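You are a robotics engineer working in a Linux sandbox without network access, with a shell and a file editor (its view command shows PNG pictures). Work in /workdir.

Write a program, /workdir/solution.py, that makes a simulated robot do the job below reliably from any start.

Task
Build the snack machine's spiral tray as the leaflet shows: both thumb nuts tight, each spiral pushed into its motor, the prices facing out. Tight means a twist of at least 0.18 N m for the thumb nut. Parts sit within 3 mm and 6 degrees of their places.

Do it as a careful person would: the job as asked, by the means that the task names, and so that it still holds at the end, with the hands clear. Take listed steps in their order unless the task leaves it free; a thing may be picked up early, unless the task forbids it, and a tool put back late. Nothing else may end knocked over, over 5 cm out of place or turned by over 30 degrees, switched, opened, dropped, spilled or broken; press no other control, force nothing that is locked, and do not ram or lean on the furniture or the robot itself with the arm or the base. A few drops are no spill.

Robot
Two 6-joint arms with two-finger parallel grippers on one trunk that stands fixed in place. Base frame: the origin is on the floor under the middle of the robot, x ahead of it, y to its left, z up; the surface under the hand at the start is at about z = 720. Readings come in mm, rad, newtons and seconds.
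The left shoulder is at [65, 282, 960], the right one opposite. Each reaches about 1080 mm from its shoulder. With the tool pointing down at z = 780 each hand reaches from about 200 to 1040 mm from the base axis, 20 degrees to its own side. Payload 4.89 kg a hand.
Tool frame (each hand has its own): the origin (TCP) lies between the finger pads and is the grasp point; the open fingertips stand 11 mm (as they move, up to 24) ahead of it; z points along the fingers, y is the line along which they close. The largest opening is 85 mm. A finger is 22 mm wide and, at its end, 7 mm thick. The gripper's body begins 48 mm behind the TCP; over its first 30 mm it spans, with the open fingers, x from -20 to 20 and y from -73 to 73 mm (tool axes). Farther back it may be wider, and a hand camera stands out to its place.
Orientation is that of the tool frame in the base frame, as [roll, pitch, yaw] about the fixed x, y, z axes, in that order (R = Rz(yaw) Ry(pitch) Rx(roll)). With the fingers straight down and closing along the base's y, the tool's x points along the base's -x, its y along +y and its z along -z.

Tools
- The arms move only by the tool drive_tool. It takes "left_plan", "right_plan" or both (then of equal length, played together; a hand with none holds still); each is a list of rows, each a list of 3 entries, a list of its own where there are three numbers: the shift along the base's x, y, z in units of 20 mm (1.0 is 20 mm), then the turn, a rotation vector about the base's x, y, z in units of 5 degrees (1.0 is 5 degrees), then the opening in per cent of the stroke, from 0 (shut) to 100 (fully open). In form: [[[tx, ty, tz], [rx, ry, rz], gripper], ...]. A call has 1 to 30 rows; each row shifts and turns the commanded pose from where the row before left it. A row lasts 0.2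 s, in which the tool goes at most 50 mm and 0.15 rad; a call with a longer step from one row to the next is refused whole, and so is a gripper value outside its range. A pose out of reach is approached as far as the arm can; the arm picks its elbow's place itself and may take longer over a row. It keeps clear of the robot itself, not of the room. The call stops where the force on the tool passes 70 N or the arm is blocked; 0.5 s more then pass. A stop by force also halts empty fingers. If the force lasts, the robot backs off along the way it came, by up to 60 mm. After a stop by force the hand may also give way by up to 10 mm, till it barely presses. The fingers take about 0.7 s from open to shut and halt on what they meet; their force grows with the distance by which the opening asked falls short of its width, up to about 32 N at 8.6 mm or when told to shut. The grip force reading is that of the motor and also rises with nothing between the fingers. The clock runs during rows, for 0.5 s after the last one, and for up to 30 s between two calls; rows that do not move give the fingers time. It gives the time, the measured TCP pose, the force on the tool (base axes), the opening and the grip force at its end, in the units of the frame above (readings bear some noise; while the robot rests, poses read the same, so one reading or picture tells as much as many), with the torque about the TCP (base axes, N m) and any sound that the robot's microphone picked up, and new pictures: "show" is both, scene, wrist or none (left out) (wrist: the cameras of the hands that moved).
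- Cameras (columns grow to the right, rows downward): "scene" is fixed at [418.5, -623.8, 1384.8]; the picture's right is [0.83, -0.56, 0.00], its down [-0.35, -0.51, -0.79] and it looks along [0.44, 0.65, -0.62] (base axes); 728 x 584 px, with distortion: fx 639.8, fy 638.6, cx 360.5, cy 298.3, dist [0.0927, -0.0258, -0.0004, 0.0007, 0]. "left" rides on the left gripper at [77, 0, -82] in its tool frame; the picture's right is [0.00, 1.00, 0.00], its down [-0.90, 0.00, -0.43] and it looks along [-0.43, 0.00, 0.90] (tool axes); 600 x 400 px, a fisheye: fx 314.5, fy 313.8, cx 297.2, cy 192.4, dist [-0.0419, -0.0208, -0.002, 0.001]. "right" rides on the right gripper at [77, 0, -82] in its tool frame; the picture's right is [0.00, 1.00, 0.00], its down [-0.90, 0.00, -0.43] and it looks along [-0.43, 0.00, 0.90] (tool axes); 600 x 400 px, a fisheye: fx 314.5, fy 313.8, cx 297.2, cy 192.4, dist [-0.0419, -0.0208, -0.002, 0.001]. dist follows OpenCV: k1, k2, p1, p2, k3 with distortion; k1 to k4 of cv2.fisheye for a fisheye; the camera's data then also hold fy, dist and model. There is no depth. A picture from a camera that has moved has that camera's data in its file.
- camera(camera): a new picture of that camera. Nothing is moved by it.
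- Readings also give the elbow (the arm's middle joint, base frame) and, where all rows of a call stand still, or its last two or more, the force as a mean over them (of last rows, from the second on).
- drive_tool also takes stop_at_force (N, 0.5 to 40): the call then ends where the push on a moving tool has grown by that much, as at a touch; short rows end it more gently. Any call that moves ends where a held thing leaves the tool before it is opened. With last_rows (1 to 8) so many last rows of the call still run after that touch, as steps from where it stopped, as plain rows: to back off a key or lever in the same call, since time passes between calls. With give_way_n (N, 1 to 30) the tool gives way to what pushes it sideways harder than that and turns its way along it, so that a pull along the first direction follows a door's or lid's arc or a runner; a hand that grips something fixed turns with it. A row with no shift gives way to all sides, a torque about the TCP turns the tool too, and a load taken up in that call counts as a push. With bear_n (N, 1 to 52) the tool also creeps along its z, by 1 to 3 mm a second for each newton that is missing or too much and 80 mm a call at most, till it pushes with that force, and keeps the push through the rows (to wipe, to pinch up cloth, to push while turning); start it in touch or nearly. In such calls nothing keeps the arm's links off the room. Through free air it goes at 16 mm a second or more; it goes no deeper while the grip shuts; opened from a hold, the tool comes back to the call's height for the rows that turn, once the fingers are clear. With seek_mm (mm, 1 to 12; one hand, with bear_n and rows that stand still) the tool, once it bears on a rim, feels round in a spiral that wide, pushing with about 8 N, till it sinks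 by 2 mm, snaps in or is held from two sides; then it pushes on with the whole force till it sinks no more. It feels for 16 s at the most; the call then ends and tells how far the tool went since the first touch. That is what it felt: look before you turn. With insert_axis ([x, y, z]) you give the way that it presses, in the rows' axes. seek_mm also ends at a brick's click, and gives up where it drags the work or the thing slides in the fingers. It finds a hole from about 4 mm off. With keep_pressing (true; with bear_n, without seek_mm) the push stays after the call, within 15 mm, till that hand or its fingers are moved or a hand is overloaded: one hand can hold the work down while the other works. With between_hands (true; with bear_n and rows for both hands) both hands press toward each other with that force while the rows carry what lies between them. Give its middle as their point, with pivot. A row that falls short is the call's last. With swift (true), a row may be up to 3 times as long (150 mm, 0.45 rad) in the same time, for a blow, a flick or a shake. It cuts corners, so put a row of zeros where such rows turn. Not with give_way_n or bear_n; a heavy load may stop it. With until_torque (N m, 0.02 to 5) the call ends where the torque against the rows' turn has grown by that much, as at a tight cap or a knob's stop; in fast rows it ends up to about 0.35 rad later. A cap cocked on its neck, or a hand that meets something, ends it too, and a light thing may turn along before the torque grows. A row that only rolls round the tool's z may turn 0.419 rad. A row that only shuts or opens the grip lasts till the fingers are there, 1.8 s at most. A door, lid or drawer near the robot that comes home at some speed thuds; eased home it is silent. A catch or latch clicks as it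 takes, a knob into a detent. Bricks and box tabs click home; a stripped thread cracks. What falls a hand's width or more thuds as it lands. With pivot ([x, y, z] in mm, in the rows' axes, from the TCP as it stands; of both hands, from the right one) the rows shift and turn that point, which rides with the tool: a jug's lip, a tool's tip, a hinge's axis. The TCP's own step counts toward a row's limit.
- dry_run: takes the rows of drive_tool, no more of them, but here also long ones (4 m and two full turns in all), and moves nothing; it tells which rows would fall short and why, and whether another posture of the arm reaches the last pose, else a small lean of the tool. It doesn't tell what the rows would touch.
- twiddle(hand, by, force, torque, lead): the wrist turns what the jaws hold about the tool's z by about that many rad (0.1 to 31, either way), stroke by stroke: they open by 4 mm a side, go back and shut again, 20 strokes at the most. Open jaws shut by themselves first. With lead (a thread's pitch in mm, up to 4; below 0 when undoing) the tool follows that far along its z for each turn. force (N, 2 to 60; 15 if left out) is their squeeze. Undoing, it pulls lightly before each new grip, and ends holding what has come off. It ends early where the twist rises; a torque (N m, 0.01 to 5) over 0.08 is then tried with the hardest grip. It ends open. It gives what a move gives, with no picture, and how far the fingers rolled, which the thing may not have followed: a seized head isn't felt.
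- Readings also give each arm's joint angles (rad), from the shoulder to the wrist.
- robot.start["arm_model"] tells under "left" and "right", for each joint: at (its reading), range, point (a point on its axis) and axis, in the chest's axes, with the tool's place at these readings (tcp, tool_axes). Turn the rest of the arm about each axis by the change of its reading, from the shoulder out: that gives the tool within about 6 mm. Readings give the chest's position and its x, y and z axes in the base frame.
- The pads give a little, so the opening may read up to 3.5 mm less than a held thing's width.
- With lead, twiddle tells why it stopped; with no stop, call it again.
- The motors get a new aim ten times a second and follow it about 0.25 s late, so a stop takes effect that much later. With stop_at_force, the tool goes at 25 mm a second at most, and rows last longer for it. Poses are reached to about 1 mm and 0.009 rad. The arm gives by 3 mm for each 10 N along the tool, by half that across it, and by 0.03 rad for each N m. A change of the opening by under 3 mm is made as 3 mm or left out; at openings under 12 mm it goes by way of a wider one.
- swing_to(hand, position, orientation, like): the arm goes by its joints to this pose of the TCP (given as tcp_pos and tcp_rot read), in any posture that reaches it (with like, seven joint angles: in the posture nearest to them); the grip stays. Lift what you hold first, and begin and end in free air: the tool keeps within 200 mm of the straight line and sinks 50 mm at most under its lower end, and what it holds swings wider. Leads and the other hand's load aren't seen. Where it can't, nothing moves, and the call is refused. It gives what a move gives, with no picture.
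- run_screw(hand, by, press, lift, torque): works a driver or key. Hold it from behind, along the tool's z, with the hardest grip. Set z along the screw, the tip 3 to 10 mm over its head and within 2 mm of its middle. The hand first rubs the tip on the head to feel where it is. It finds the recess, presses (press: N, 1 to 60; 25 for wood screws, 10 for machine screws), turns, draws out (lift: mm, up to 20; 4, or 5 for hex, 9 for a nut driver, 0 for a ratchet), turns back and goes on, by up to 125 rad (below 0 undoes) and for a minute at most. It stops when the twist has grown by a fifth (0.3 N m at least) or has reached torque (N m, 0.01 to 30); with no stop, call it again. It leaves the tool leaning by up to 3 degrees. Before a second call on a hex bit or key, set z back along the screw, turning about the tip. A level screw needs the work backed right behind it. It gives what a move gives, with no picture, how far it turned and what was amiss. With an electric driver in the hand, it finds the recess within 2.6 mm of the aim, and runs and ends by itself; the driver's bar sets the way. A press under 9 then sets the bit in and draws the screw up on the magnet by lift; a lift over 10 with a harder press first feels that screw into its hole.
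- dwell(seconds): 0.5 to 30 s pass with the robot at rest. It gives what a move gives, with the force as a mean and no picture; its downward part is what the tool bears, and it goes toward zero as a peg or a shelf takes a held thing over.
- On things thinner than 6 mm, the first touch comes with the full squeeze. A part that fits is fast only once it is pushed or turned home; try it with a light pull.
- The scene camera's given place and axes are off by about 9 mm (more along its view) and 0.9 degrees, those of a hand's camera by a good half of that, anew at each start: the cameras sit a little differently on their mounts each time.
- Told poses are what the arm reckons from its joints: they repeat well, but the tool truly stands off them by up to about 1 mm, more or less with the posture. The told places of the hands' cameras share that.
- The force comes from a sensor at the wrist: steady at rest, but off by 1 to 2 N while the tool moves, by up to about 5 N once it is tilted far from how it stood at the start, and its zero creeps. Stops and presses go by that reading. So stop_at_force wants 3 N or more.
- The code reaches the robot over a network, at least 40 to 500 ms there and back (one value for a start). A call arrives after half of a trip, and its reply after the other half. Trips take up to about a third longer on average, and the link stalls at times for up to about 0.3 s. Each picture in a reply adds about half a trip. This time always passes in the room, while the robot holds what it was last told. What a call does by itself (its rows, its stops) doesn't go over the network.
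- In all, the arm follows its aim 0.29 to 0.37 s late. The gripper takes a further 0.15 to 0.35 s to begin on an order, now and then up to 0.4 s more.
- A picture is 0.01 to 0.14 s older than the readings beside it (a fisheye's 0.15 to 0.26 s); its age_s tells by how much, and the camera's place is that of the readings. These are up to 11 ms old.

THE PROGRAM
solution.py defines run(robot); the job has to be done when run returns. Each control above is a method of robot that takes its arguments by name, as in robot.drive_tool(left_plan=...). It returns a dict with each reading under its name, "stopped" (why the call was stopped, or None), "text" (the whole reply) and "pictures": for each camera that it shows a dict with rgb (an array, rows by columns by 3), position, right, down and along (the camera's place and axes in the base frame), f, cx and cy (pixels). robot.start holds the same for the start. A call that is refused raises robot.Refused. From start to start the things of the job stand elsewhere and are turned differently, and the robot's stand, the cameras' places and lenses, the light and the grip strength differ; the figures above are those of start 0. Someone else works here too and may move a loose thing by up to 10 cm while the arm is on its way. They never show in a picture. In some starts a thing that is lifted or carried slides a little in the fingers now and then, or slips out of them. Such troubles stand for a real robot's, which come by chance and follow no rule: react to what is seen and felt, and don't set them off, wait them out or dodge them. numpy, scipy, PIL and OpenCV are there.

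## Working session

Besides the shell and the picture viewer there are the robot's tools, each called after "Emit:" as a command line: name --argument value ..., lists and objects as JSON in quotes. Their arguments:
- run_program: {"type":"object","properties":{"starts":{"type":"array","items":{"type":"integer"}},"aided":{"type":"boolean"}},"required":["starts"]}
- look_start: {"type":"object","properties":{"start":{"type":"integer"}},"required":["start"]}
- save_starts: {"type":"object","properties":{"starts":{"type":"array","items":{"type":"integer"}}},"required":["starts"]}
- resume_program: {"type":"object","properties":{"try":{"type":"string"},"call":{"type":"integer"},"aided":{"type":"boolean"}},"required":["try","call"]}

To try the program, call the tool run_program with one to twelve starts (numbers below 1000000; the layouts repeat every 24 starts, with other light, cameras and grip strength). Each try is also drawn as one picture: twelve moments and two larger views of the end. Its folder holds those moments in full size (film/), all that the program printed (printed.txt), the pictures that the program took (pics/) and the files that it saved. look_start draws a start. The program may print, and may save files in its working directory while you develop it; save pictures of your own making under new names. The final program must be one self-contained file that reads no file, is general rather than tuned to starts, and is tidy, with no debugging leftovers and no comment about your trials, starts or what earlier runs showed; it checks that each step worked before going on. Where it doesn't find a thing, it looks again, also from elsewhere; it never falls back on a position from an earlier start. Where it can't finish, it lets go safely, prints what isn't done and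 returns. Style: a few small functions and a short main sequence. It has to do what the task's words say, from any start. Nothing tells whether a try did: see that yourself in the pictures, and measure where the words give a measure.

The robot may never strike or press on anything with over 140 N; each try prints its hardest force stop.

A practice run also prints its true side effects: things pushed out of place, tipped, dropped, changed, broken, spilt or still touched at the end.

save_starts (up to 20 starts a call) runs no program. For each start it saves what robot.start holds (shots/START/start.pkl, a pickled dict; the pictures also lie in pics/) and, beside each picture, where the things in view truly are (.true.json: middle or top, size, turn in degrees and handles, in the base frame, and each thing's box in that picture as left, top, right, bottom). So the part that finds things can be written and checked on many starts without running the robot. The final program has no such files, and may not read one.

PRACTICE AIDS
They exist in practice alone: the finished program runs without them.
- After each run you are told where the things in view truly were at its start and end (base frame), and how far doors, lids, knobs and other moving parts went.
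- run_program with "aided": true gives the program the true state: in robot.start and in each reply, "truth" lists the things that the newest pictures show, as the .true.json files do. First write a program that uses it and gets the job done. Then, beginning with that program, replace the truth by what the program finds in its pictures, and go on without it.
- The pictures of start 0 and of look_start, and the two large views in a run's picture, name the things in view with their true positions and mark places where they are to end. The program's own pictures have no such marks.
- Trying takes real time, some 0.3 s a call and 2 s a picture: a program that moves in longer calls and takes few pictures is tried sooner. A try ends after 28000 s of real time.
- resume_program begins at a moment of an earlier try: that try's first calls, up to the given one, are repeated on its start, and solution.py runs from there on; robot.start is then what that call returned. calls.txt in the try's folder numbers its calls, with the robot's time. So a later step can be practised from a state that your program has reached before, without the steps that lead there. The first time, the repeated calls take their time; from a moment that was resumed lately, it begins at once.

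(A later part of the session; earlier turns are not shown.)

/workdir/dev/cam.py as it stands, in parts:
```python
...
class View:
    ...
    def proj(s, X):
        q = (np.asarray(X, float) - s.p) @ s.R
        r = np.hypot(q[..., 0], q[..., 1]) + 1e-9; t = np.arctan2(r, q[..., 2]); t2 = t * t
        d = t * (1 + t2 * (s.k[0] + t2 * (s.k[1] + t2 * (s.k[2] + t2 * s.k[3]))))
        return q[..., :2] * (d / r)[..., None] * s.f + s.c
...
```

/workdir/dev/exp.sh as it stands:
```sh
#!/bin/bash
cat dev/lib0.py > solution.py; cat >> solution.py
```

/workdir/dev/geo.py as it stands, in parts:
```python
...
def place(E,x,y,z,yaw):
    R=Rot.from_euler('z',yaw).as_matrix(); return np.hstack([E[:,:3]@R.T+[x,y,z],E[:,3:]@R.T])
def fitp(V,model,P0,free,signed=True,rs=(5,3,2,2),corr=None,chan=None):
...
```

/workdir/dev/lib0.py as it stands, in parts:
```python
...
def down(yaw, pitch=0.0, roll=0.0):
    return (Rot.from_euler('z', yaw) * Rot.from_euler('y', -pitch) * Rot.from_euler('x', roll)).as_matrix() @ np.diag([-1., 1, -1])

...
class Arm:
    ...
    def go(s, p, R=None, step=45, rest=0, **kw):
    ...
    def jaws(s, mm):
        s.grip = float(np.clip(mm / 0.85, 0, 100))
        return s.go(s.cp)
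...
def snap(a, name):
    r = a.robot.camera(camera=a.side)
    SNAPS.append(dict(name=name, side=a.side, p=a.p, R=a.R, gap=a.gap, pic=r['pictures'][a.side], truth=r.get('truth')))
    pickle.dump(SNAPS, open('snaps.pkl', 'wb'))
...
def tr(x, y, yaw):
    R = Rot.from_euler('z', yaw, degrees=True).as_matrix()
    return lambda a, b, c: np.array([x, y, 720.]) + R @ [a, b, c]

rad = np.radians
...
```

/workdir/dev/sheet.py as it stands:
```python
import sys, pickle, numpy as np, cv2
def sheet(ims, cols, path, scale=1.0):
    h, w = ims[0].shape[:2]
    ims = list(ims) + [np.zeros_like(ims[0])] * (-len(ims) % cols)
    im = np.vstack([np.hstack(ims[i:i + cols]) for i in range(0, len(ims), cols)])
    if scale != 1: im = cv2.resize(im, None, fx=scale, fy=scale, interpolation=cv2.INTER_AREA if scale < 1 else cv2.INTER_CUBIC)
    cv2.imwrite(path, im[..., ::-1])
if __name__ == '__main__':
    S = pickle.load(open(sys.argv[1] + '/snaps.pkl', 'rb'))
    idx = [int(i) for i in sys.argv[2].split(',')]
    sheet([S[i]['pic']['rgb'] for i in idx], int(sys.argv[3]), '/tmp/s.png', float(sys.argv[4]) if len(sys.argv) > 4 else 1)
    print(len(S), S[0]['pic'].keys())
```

Emit:
resume_program --try "runs/012_start0" --call 121 --aided true

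```text
start 0: the program ran to its end; ended at 450 s after 19 calls; force stops 0; side effects: vt spiral0 is still touched; picture: runs/013_start0/film.png
truly, at the start (base frame, mm): spiral tray middle [815.0, 136.0, 763.0], turned -89.0 degrees; spiral motor middle [745.0, -340.0, 748.0], turned 26.0 degrees; spiral motor middle [600.0, -231.0, 748.0], turned 113.0 degrees; spiral motor middle [880.0, -304.0, 748.0], turned -36.0 degrees; spiral motor middle [999.0, -281.0, 748.0], turned -140.0 degrees; clamp bar middle [604.0, 184.0, 726.0], turned -72.0 degrees; wire spiral middle [627.0, 492.0, 750.0], turned 173.0 degrees; wire spiral middle [706.0, 483.0, 750.0], turned 173.0 degrees; wire spiral middle [786.0, 474.0, 750.0], turned 173.0 degrees; wire spiral middle [865.0, 465.0, 750.0], turned 173.0 degrees; lane divider middle [710.0, -158.0, 754.0], turned 15.0 degrees; lane divider middle [744.0, -149.0, 754.0], turned 15.0 degrees; lane divider middle [778.0, -141.0, 754.0], turned 15.0 degrees; blue price tag middle [843.0, -103.0, 744.0], turned -86.0 degrees; purple price tag middle [889.0, -191.0, 744.0], turned -86.0 degrees; orange price tag middle [849.0, -193.0, 744.0], turned -86.0 degrees
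truly, at the end (base frame, mm): spiral tray middle [722.0, 138.0, 763.0], turned -89.0 degrees; spiral motor middle [745.0, -340.0, 748.0], turned 26.0 degrees; spiral motor middle [818.0, 27.0, 754.0], turned -88.0 degrees; spiral motor middle [880.0, -304.0, 748.0], turned -36.0 degrees; spiral motor middle [999.0, -281.0, 748.0], turned -140.0 degrees; clamp bar middle [816.0, 140.0, 788.0], turned -89.0 degrees; wire spiral middle [718.0, 25.0, 760.0], turned -88.0 degrees; wire spiral middle [706.0, 483.0, 750.0], turned 173.0 degrees; wire spiral middle [786.0, 474.0, 750.0], turned 173.0 degrees; wire spiral middle [865.0, 465.0, 750.0], turned 173.0 degrees; lane divider middle [710.0, -158.0, 754.0], turned 15.0 degrees; lane divider middle [744.0, -149.0, 754.0], turned 15.0 degrees; lane divider middle [778.0, -141.0, 754.0], turned 15.0 degrees; blue price tag middle [843.0, -103.0, 744.0], turned -86.0 degrees; purple price tag middle [889.0, -191.0, 744.0], turned -86.0 degrees; orange price tag middle [849.0, -193.0, 744.0], turned -86.0 degrees
r [817.5  65.3 946.9] err [ -1.4  -0.4 -10.1] [ 0.1 -0.4 -0. ] F [ 0.3 -0.1 -0.9] M [-0.01  0.1   0.  ] gap 41.3  414.8 ['right hand out of reach, approached as far as the arm can: row 3 (row 3: joint 3 at its end (1 is at the shoulder); short by 11.0 mm and 0.0 rad)']
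r [ 500 -400 1000] err [ -2.   -0.6 -10.3] [ 0.1 -0.6  0.2] F [ 0.   0.6 -0.5] M [-0.1   0.03  0.  ] gap 41.3  418.5 
l [550.6 449.1 999.2] err [0.1 0.  0. ] [0. 0. 0.] F [-0.3  0.  -0.5] M [-0.02 -0.06 -0.01] gap 66.5  420.0 
l [620.5 436.9 870. ] err [-1.2  0.3  0.2] [ 0.   0.2 -0.1] F [-0.8 -0.1  0. ] M [ 0.   -0.12  0.01] gap 66.5  425.9 
l [620.5 436.9 870. ] err [0.3 0.6 0.5] [-0.2 -0.2 -0.1] F [-0.4  0.3 -0.2] M [-0.06 -0.07  0.01] gap 66.5  427.4 
l [620.5 436.9 870. ] err [-0.4 -0.4 -0.6] [0.  0.2 0.4] F [-0.6  0.3 -0.2] M [-0.06 -0.09  0.01] gap 66.5  428.8 
l [620.3 435.9 766. ] err [-0.1 -0.1 -0.5] [0.  0.2 0.4] F [-0.4  0.1 -0.3] M [-0.03 -0.07  0.01] gap 66.5  431.8 
l [620.3 435.9 766. ] err [-0.  -0.1 -0.2] [0.  0.2 0.4] F [-0.5  0.2 -0.2] M [-0.06 -0.08  0.01] gap 50.0  434.3 
l [620.3 435.9 890. ] err [ 0.2  0.1 -0.8] [0.  0.2 0.4] F [-0.7 -0.4 -1.3] M [ 0.03 -0.11 -0.01] gap 50.0  436.4 
   dwell [620.5 436.  889. ] [-0.4 -0.5 -1.3] [ 0.04 -0.06 -0.01] 50.0
l [773.5  26.8 890. ] err [ 0.4  0.6 -1.1] [0.1 0.2 0.1] F [-0.6  0.2 -0.9] M [-0.06 -0.09  0.01] gap 50.0  444.6 
l [773.5  26.8 780. ] err [ 1.1  0.1 -0.5] [-0.   0.1  0.1] F [-0.1  0.  -0.6] M [-0.02 -0.03  0.01] gap 50.0  446.7 
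l [773.5  26.8 780. ] err [-0.7 -0.1 -0.1] [-0.   0.2  0.1] F [-0.4  0.1 -0.8] M [-0.02 -0.09  0.01] gap 50.0  448.2 
l [773.5  26.8 780. ] err [ 0.9  0.3 -0.2] [-0.   0.1  0.1] F [-0.5 -0.7 -0.4] M [ 0.09 -0.09  0.  ] gap 50.0  449.7
```

```bash
cd /workdir; python dev/sheet.py runs/013_start0 0,1,2,3,4 3; tail -2 runs/013_start0/calls.txt
```

```text
5 dict_keys(['position', 'right', 'down', 'along', 'f', 'cx', 'cy', 'fy', 'dist', 'model', 'age_s', 'rgb'])
139 449.7 s drive_tool
140 449.8 s camera
```

View /tmp/s.png

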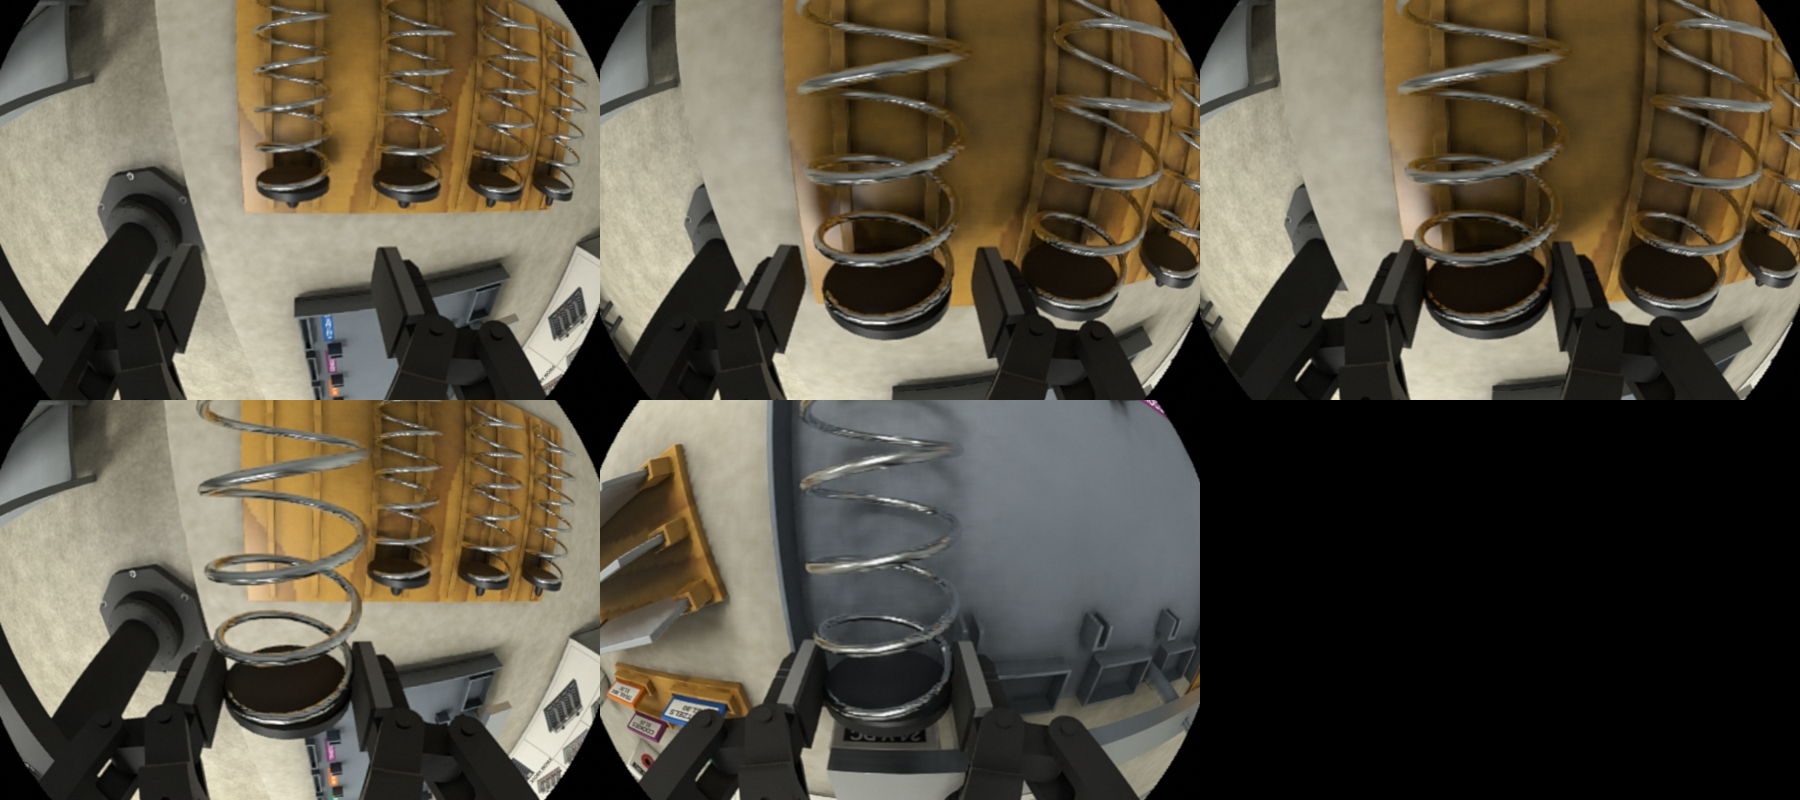

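```bash
cd /workdir; dev/exp.sh <<'E'
def run(robot):
    L, R = Arm(robot, 'left'), Arm(robot, 'right')
    L.grip = 0
    T = tr(721.45, 138.37, 1.06)
    L.cp = T(50, -112.5, 60) + [.4, .1, 0]; L.cR = down(rad(1.06))
    L.go(T(50, -112.5, 47.3), step=2, rest=2); snap(L, 'low')
    for x in range(54, 78, 2):
        L.go(T(x, -112.5, 47.3), rest=2)
        if x in (62, 70): snap(L, 'x')
    snap(L, 'end'); L.jaws(60); L.go(L.cp + [0, 0, 100], rest=2); snap(L, 'end')
E
```

```text
(no output)
```

Emit:
resume_program --try "runs/013_start0" --call 140 --aided true

```text
start 0: the program ran to its end; ended at 476 s after 20 calls; force stops 0; side effects: none; picture: runs/014_start0/film.png
truly, at the start (base frame, mm): spiral tray middle [815.0, 136.0, 763.0], turned -89.0 degrees; spiral motor middle [745.0, -340.0, 748.0], turned 26.0 degrees; spiral motor middle [600.0, -231.0, 748.0], turned 113.0 degrees; spiral motor middle [880.0, -304.0, 748.0], turned -36.0 degrees; spiral motor middle [999.0, -281.0, 748.0], turned -140.0 degrees; clamp bar middle [604.0, 184.0, 726.0], turned -72.0 degrees; wire spiral middle [627.0, 492.0, 750.0], turned 173.0 degrees; wire spiral middle [706.0, 483.0, 750.0], turned 173.0 degrees; wire spiral middle [786.0, 474.0, 750.0], turned 173.0 degrees; wire spiral middle [865.0, 465.0, 750.0], turned 173.0 degrees; lane divider middle [710.0, -158.0, 754.0], turned 15.0 degrees; lane divider middle [744.0, -149.0, 754.0], turned 15.0 degrees; lane divider middle [778.0, -141.0, 754.0], turned 15.0 degrees; blue price tag middle [843.0, -103.0, 744.0], turned -86.0 degrees; purple price tag middle [889.0, -191.0, 744.0], turned -86.0 degrees; orange price tag middle [849.0, -193.0, 744.0], turned -86.0 degrees
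truly, at the end (base frame, mm): spiral tray middle [727.0, 136.0, 763.0], turned -88.0 degrees; spiral motor middle [745.0, -340.0, 748.0], turned 26.0 degrees; spiral motor middle [826.0, 27.0, 754.0], turned -87.0 degrees; spiral motor middle [880.0, -304.0, 748.0], turned -36.0 degrees; spiral motor middle [999.0, -281.0, 748.0], turned -140.0 degrees; clamp bar middle [821.0, 140.0, 788.0], turned -88.0 degrees; wire spiral middle [739.0, 24.0, 750.0], turned -88.0 degrees; wire spiral middle [706.0, 483.0, 750.0], turned 173.0 degrees; wire spiral middle [786.0, 474.0, 750.0], turned 173.0 degrees; wire spiral middle [865.0, 465.0, 750.0], turned 173.0 degrees; lane divider middle [710.0, -158.0, 754.0], turned 15.0 degrees; lane divider middle [744.0, -149.0, 754.0], turned 15.0 degrees; lane divider middle [778.0, -141.0, 754.0], turned 15.0 degrees; blue price tag middle [843.0, -103.0, 744.0], turned -86.0 degrees; purple price tag middle [889.0, -191.0, 744.0], turned -86.0 degrees; orange price tag middle [849.0, -193.0, 744.0], turned -86.0 degrees
l [773.5  26.8 767.3] err [-0.8 -0.2  0.2] [0.  0.2 0.2] F [-0.3 -0.1 -1.1] M [ 0.01 -0.07  0.01] gap 50.0  452.6 
l [777.5  26.9 767.3] err [-0.2  0.2  0.1] [0.  0.2 0.2] F [-0.9 -0.3 -0.8] M [ 0.03 -0.17  0.02] gap 50.0  454.4 
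l [779.5  26.9 767.3] err [-0.3  0.2 -0.2] [0.  0.2 0.2] F [-1.7 -1.3 -0.9] M [ 0.03 -0.13 -0.01] gap 50.0  455.9 
l [781.5  27.  767.3] err [-0.4 -0.2 -0.9] [0.  0.3 0.2] F [-1.6 -2.1 -3.6] M [ 0.02 -0.07 -0.03] gap 50.0  457.4 
l [783.5  27.  767.3] err [-0.4  0.1 -0.6] [0.  0.3 0.2] F [-2.  -1.7 -3.5] M [ 0.01 -0.1  -0.02] gap 50.0  458.9 
l [785.5  27.  767.3] err [-0.7 -0.  -0.8] [0.  0.3 0.2] F [-2.1 -1.3 -3. ] M [-0.04 -0.09 -0.01] gap 50.0  460.3 
l [787.5  27.1 767.3] err [-0.5 -0.2 -0.6] [0.1 0.3 0.2] F [-1.2  0.7 -3.1] M [-0.03 -0.07  0.01] gap 50.0  462.1 
l [789.5  27.1 767.3] err [-1.2 -0.1 -0.7] [0.  0.2 0.2] F [-4.2 -0.2 -2.6] M [ 0.   -0.17  0.08] gap 50.0  463.6 
l [791.5  27.1 767.3] err [-3.1 -0.2 -0.8] [0.1 0.1 0.4] F [-10.6   0.   -1.7] M [ 0.01 -0.28  0.17] gap 50.0  465.1 
l [793.5  27.2 767.3] err [-3.3 -0.3 -0.6] [ 0.1 -0.2  0.6] F [-11.4   0.9  -1.6] M [-0.02 -0.34  0.27] gap 50.0  466.6 
l [795.5  27.2 767.3] err [-3.1 -0.4 -0.6] [ 0.1 -0.4  0.6] F [-12.3   0.9  -1. ] M [ 0.   -0.39  0.35] gap 50.0  468.3 
l [797.5  27.3 767.3] err [-3.3 -0.7 -0.7] [ 0.2 -0.5  0.6] F [-13.1   1.2  -0.3] M [-0.04 -0.47  0.37] gap 50.0  469.8 
l [799.5  27.3 767.3] err [-4.  -0.8 -0.6] [ 0.2 -0.5  0.8] F [-14.9   1.4  -0.5] M [ 0.04 -0.51  0.43] gap 50.0  471.3 
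l [799.5  27.3 767.3] err [-4.  -0.8 -0.6] [ 0.3 -0.6  0.8] F [-0.7 -0.3 -0.3] M [ 0.02 -0.12  0.02] gap 59.5  473.3 
l [799.5  27.3 867.3] err [-0.4 -0.3 -0.4] [ 0.2 -0.2 -0.1] F [-0.1  0.  -0.7] M [-0.01 -0.03 -0.02] gap 59.8  475.1
```

```bash
cd /workdir; python dev/sheet.py runs/014_start0 0,1,2,3,4 3; tail -2 runs/014_start0/calls.txt; cat runs/014_start0/printed.txt | head -5
```

```text
5 dict_keys(['position', 'right', 'down', 'along', 'f', 'cx', 'cy', 'fy', 'dist', 'model', 'age_s', 'rgb'])
159 475.1 s drive_tool
160 475.3 s camera
l [773.5  26.8 767.3] err [-0.8 -0.2  0.2] [0.  0.2 0.2] F [-0.3 -0.1 -1.1] M [ 0.01 -0.07  0.01] gap 50.0  452.6 
l [777.5  26.9 767.3] err [-0.2  0.2  0.1] [0.  0.2 0.2] F [-0.9 -0.3 -0.8] M [ 0.03 -0.17  0.02] gap 50.0  454.4 
l [779.5  26.9 767.3] err [-0.3  0.2 -0.2] [0.  0.2 0.2] F [-1.7 -1.3 -0.9] M [ 0.03 -0.13 -0.01] gap 50.0  455.9 
l [781.5  27.  767.3] err [-0.4 -0.2 -0.9] [0.  0.3 0.2] F [-1.6 -2.1 -3.6] M [ 0.02 -0.07 -0.03] gap 50.0  457.4 
l [783.5  27.  767.3] err [-0.4  0.1 -0.6] [0.  0.3 0.2] F [-2.  -1.7 -3.5] M [ 0.01 -0.1  -0.02] gap 50.0  458.9 
```

View /tmp/s.png

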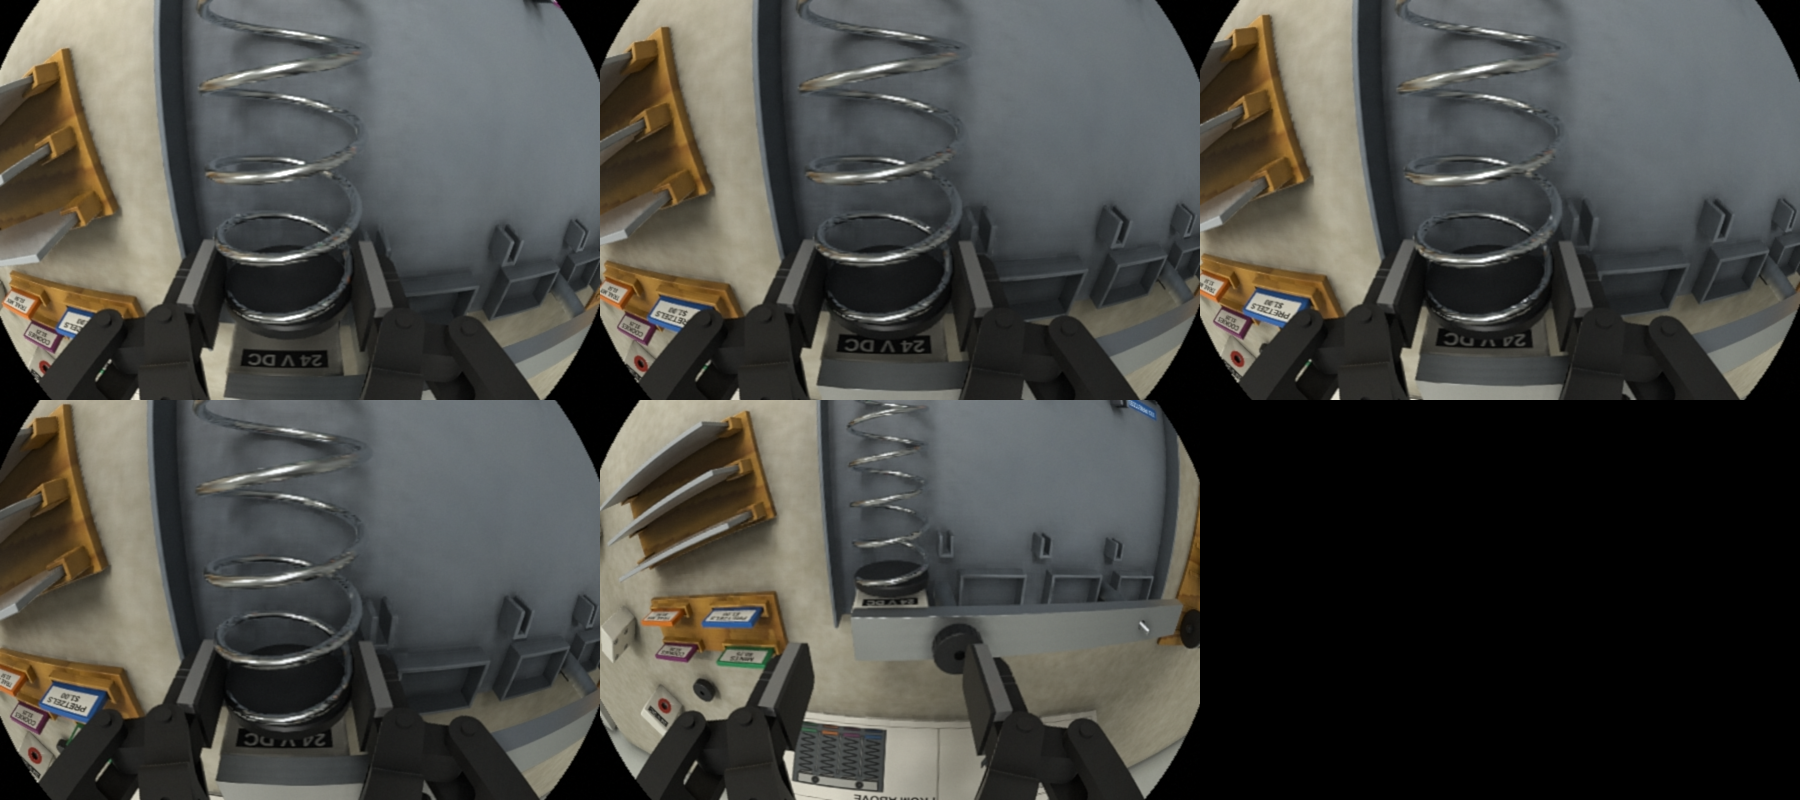

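```bash
cd /workdir
cat > /tmp/f.py <<'E'
import sys; sys.path.insert(0,'dev')
from geo import *
S=pickle.load(open('runs/014_start0/snaps.pkl','rb')); c=np.load('dev/corr1.npy')
V=[View(s,c) for s in S[4:]]
P=dict(x=726.5,y=136.4,yaw=2,pitch=75,px=95,pz=19,pw=34.4,ph=52.4,piw=29.2,pih=47.2,sx=-108,sz=16,sw=11.2,sh=58.2,siw=6.2,sih=53.2,c1=56,c2=-80,co=10.2,ci=5.2,cz=23,e1=63.1,e2=-87,i1=60.6,i2=-84.6)
P,_=fitp(V,tray,P,['x','y','yaw'],rs=(3,2,2))
E
python /tmp/f.py
```

```text
{'x': 725.75, 'y': 135.78, 'yaw': 2.47} None 160 0.25
```

```bash
cd /workdir; cat > /tmp/f.py <<'E'
import sys,glob; sys.path.insert(0,'dev')
from cam import *; from sheet import sheet
ims=[]
for d in ['runs/006_start0']+sorted(glob.glob('runs/007*')):
    S=pickle.load(open(d+'/snaps.pkl','rb')); ims.append(S[16]['pic']['rgb'])
    print(d, [np.median(S[i]['pic']['rgb'][30:240,100:500].reshape(-1,3),0).astype(int).tolist() for i in (7,9,15,16,18)])
sheet(ims[:12],4,'/tmp/s.png',.8)
E
python /tmp/f.py
```

```text
runs/006_start0 [[154, 143, 121], [143, 137, 117], [153, 152, 135], [139, 135, 120], [150, 149, 130]]
runs/007_start1 [[144, 134, 112], [140, 136, 113], [165, 158, 133], [150, 143, 120], [166, 160, 134]]
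runs/007_start10 [[173, 148, 119], [165, 152, 124], [187, 166, 134], [167, 147, 118], [202, 177, 142]]
runs/007_start11 [[140, 135, 113], [119, 113, 94], [164, 157, 129], [148, 141, 115], [156, 149, 122]]
runs/007_start13 [[185, 169, 142], [163, 153, 128], [179, 168, 141], [177, 167, 139], [192, 180, 151]]
runs/007_start14 [[138, 130, 112], [129, 124, 106], [125, 129, 113], [120, 123, 109], [121, 125, 109]]
runs/007_start16 [[158, 140, 122], [150, 143, 125], [177, 170, 148], [170, 164, 142], [169, 163, 141]]
runs/007_start19 [[156, 135, 111], [139, 125, 102], [144, 135, 112], [153, 143, 119], [154, 145, 120]]
runs/007_start2 [[135, 134, 117], [129, 130, 114], [157, 160, 145], [131, 134, 121], [141, 143, 130]]
runs/007_start22 [[136, 123, 106], [128, 111, 95], [139, 135, 115], [152, 148, 128], [159, 155, 134]]
runs/007_start3 [[146, 129, 104], [139, 127, 102], [184, 158, 123], [170, 146, 113], [187, 161, 125]]
runs/007_start4 [[187, 173, 146], [178, 170, 145], [177, 171, 146], [171, 164, 140], [175, 169, 143]]
runs/007_start9 [[161, 139, 119], [156, 146, 124], [201, 198, 176], [189, 185, 165], [208, 205, 181]]
```

View /tmp/s.png

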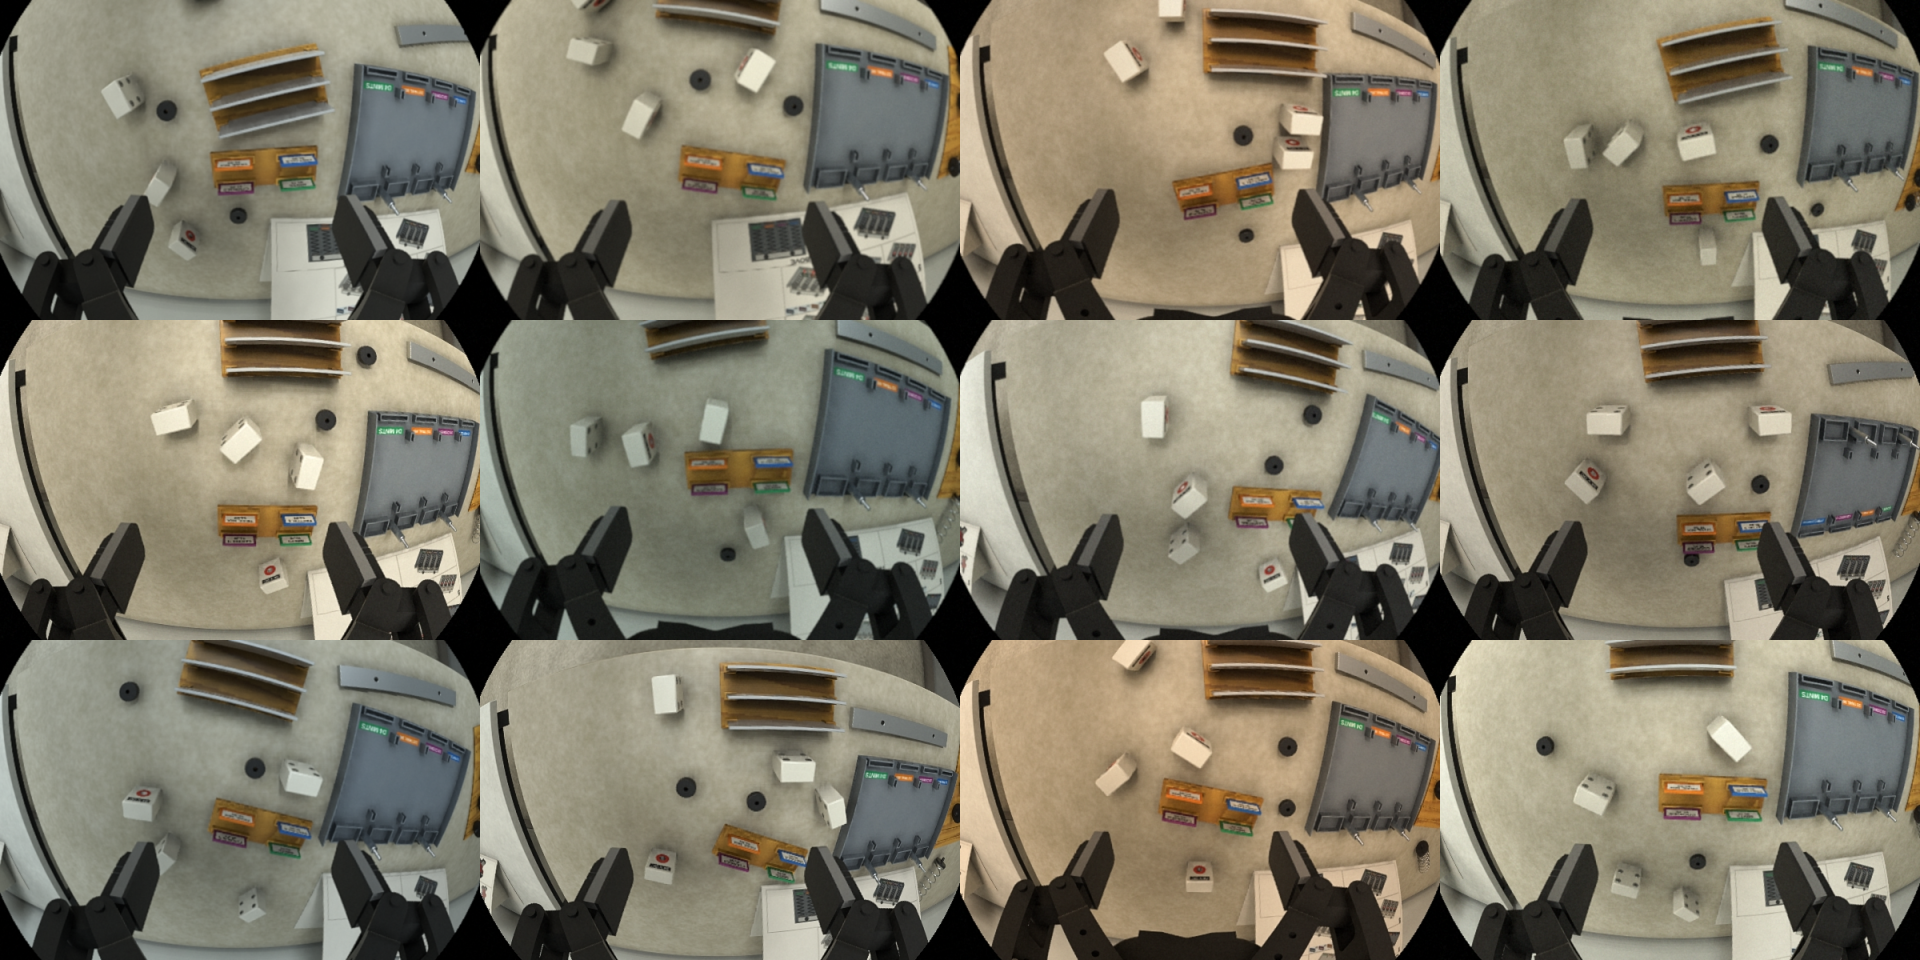

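```bash
cd /workdir; cat > /tmp/f.py <<'E'
import sys; sys.path.insert(0,'dev')
from geo import *; from sheet import sheet
S=pickle.load(open('runs/004_start0/snaps.pkl','rb'))[22:27]+pickle.load(open('runs/013_start0/snaps.pkl','rb'))[:2]
V=[View(s,np.load('dev/corr1.npy')) for s in S]
G=[]
for v in V:
    g=v.rgb.astype(np.float32); b=g[...,2]/(g[...,0]+20); G.append(cv2.GaussianBlur(b,(0,0),1.))
def hel(pitch,ph,r,hand,x0=618.72,y0=424.46,z=750.8,yaw=-97,a=12,b=145):
    s=np.arange(a,b,.5); t=hand*2*np.pi*s/pitch+ph
    return place(np.c_[-s,r*np.cos(t),r*np.sin(t),0*s,0*s,0*s],x0,y0,z,np.radians(yaw))[:,:3]
def score(X):
    tot=0
    for v,g in zip(V,G):
        uv=v.proj(X); ok=(uv[:,1]>2)&(uv[:,1]<240)&(uv[:,0]>20)&(uv[:,0]<580)
        if ok.any(): tot+=map_coordinates(g,uv[ok][:,::-1].T,order=1).sum()-ok.sum()*.3
    return tot
best=max((score(hel(p,ph,23,h)),p,ph,h) for p in np.arange(20,30,.25) for ph in np.arange(0,6.28,.2) for h in(1,-1)); print(best)
from scipy.optimize import minimize
o=minimize(lambda x:-score(hel(x[0],x[1],x[2],best[3],618.72+x[5],424.46,750.8+x[3],x[4])),[best[1],best[2],23,.1,-97,.1],method='Powell'); x=o.x; print(x,o.fun)
X=hel(x[0],x[1],x[2],best[3],618.72+x[5],424.46,750.8+x[3],x[4],6,152)
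ims=[]
for v in V:
    c=v.proj(X.mean(0)); im=cv2.resize(v.rgb,None,fx=2,fy=2)
    for q in v.proj(X)*2+.5: cv2.circle(im,tuple(q.astype(int)),1,(255,0,255),-1)
    ims.append(cv2.getRectSubPix(im,(600,500),tuple(np.clip(c*2,[300,250],[900,550]))))
sheet(ims[1:],3,'/tmp/s.png')
E
python /tmp/f.py
```

```text
(np.float64(331.15215148925785), np.float64(24.25), np.float64(4.2), -1)
[ 24.29785944   4.21183972  22.73501265   0.40030615 -96.28556813
  -0.27580349] -346.41324310302736
```

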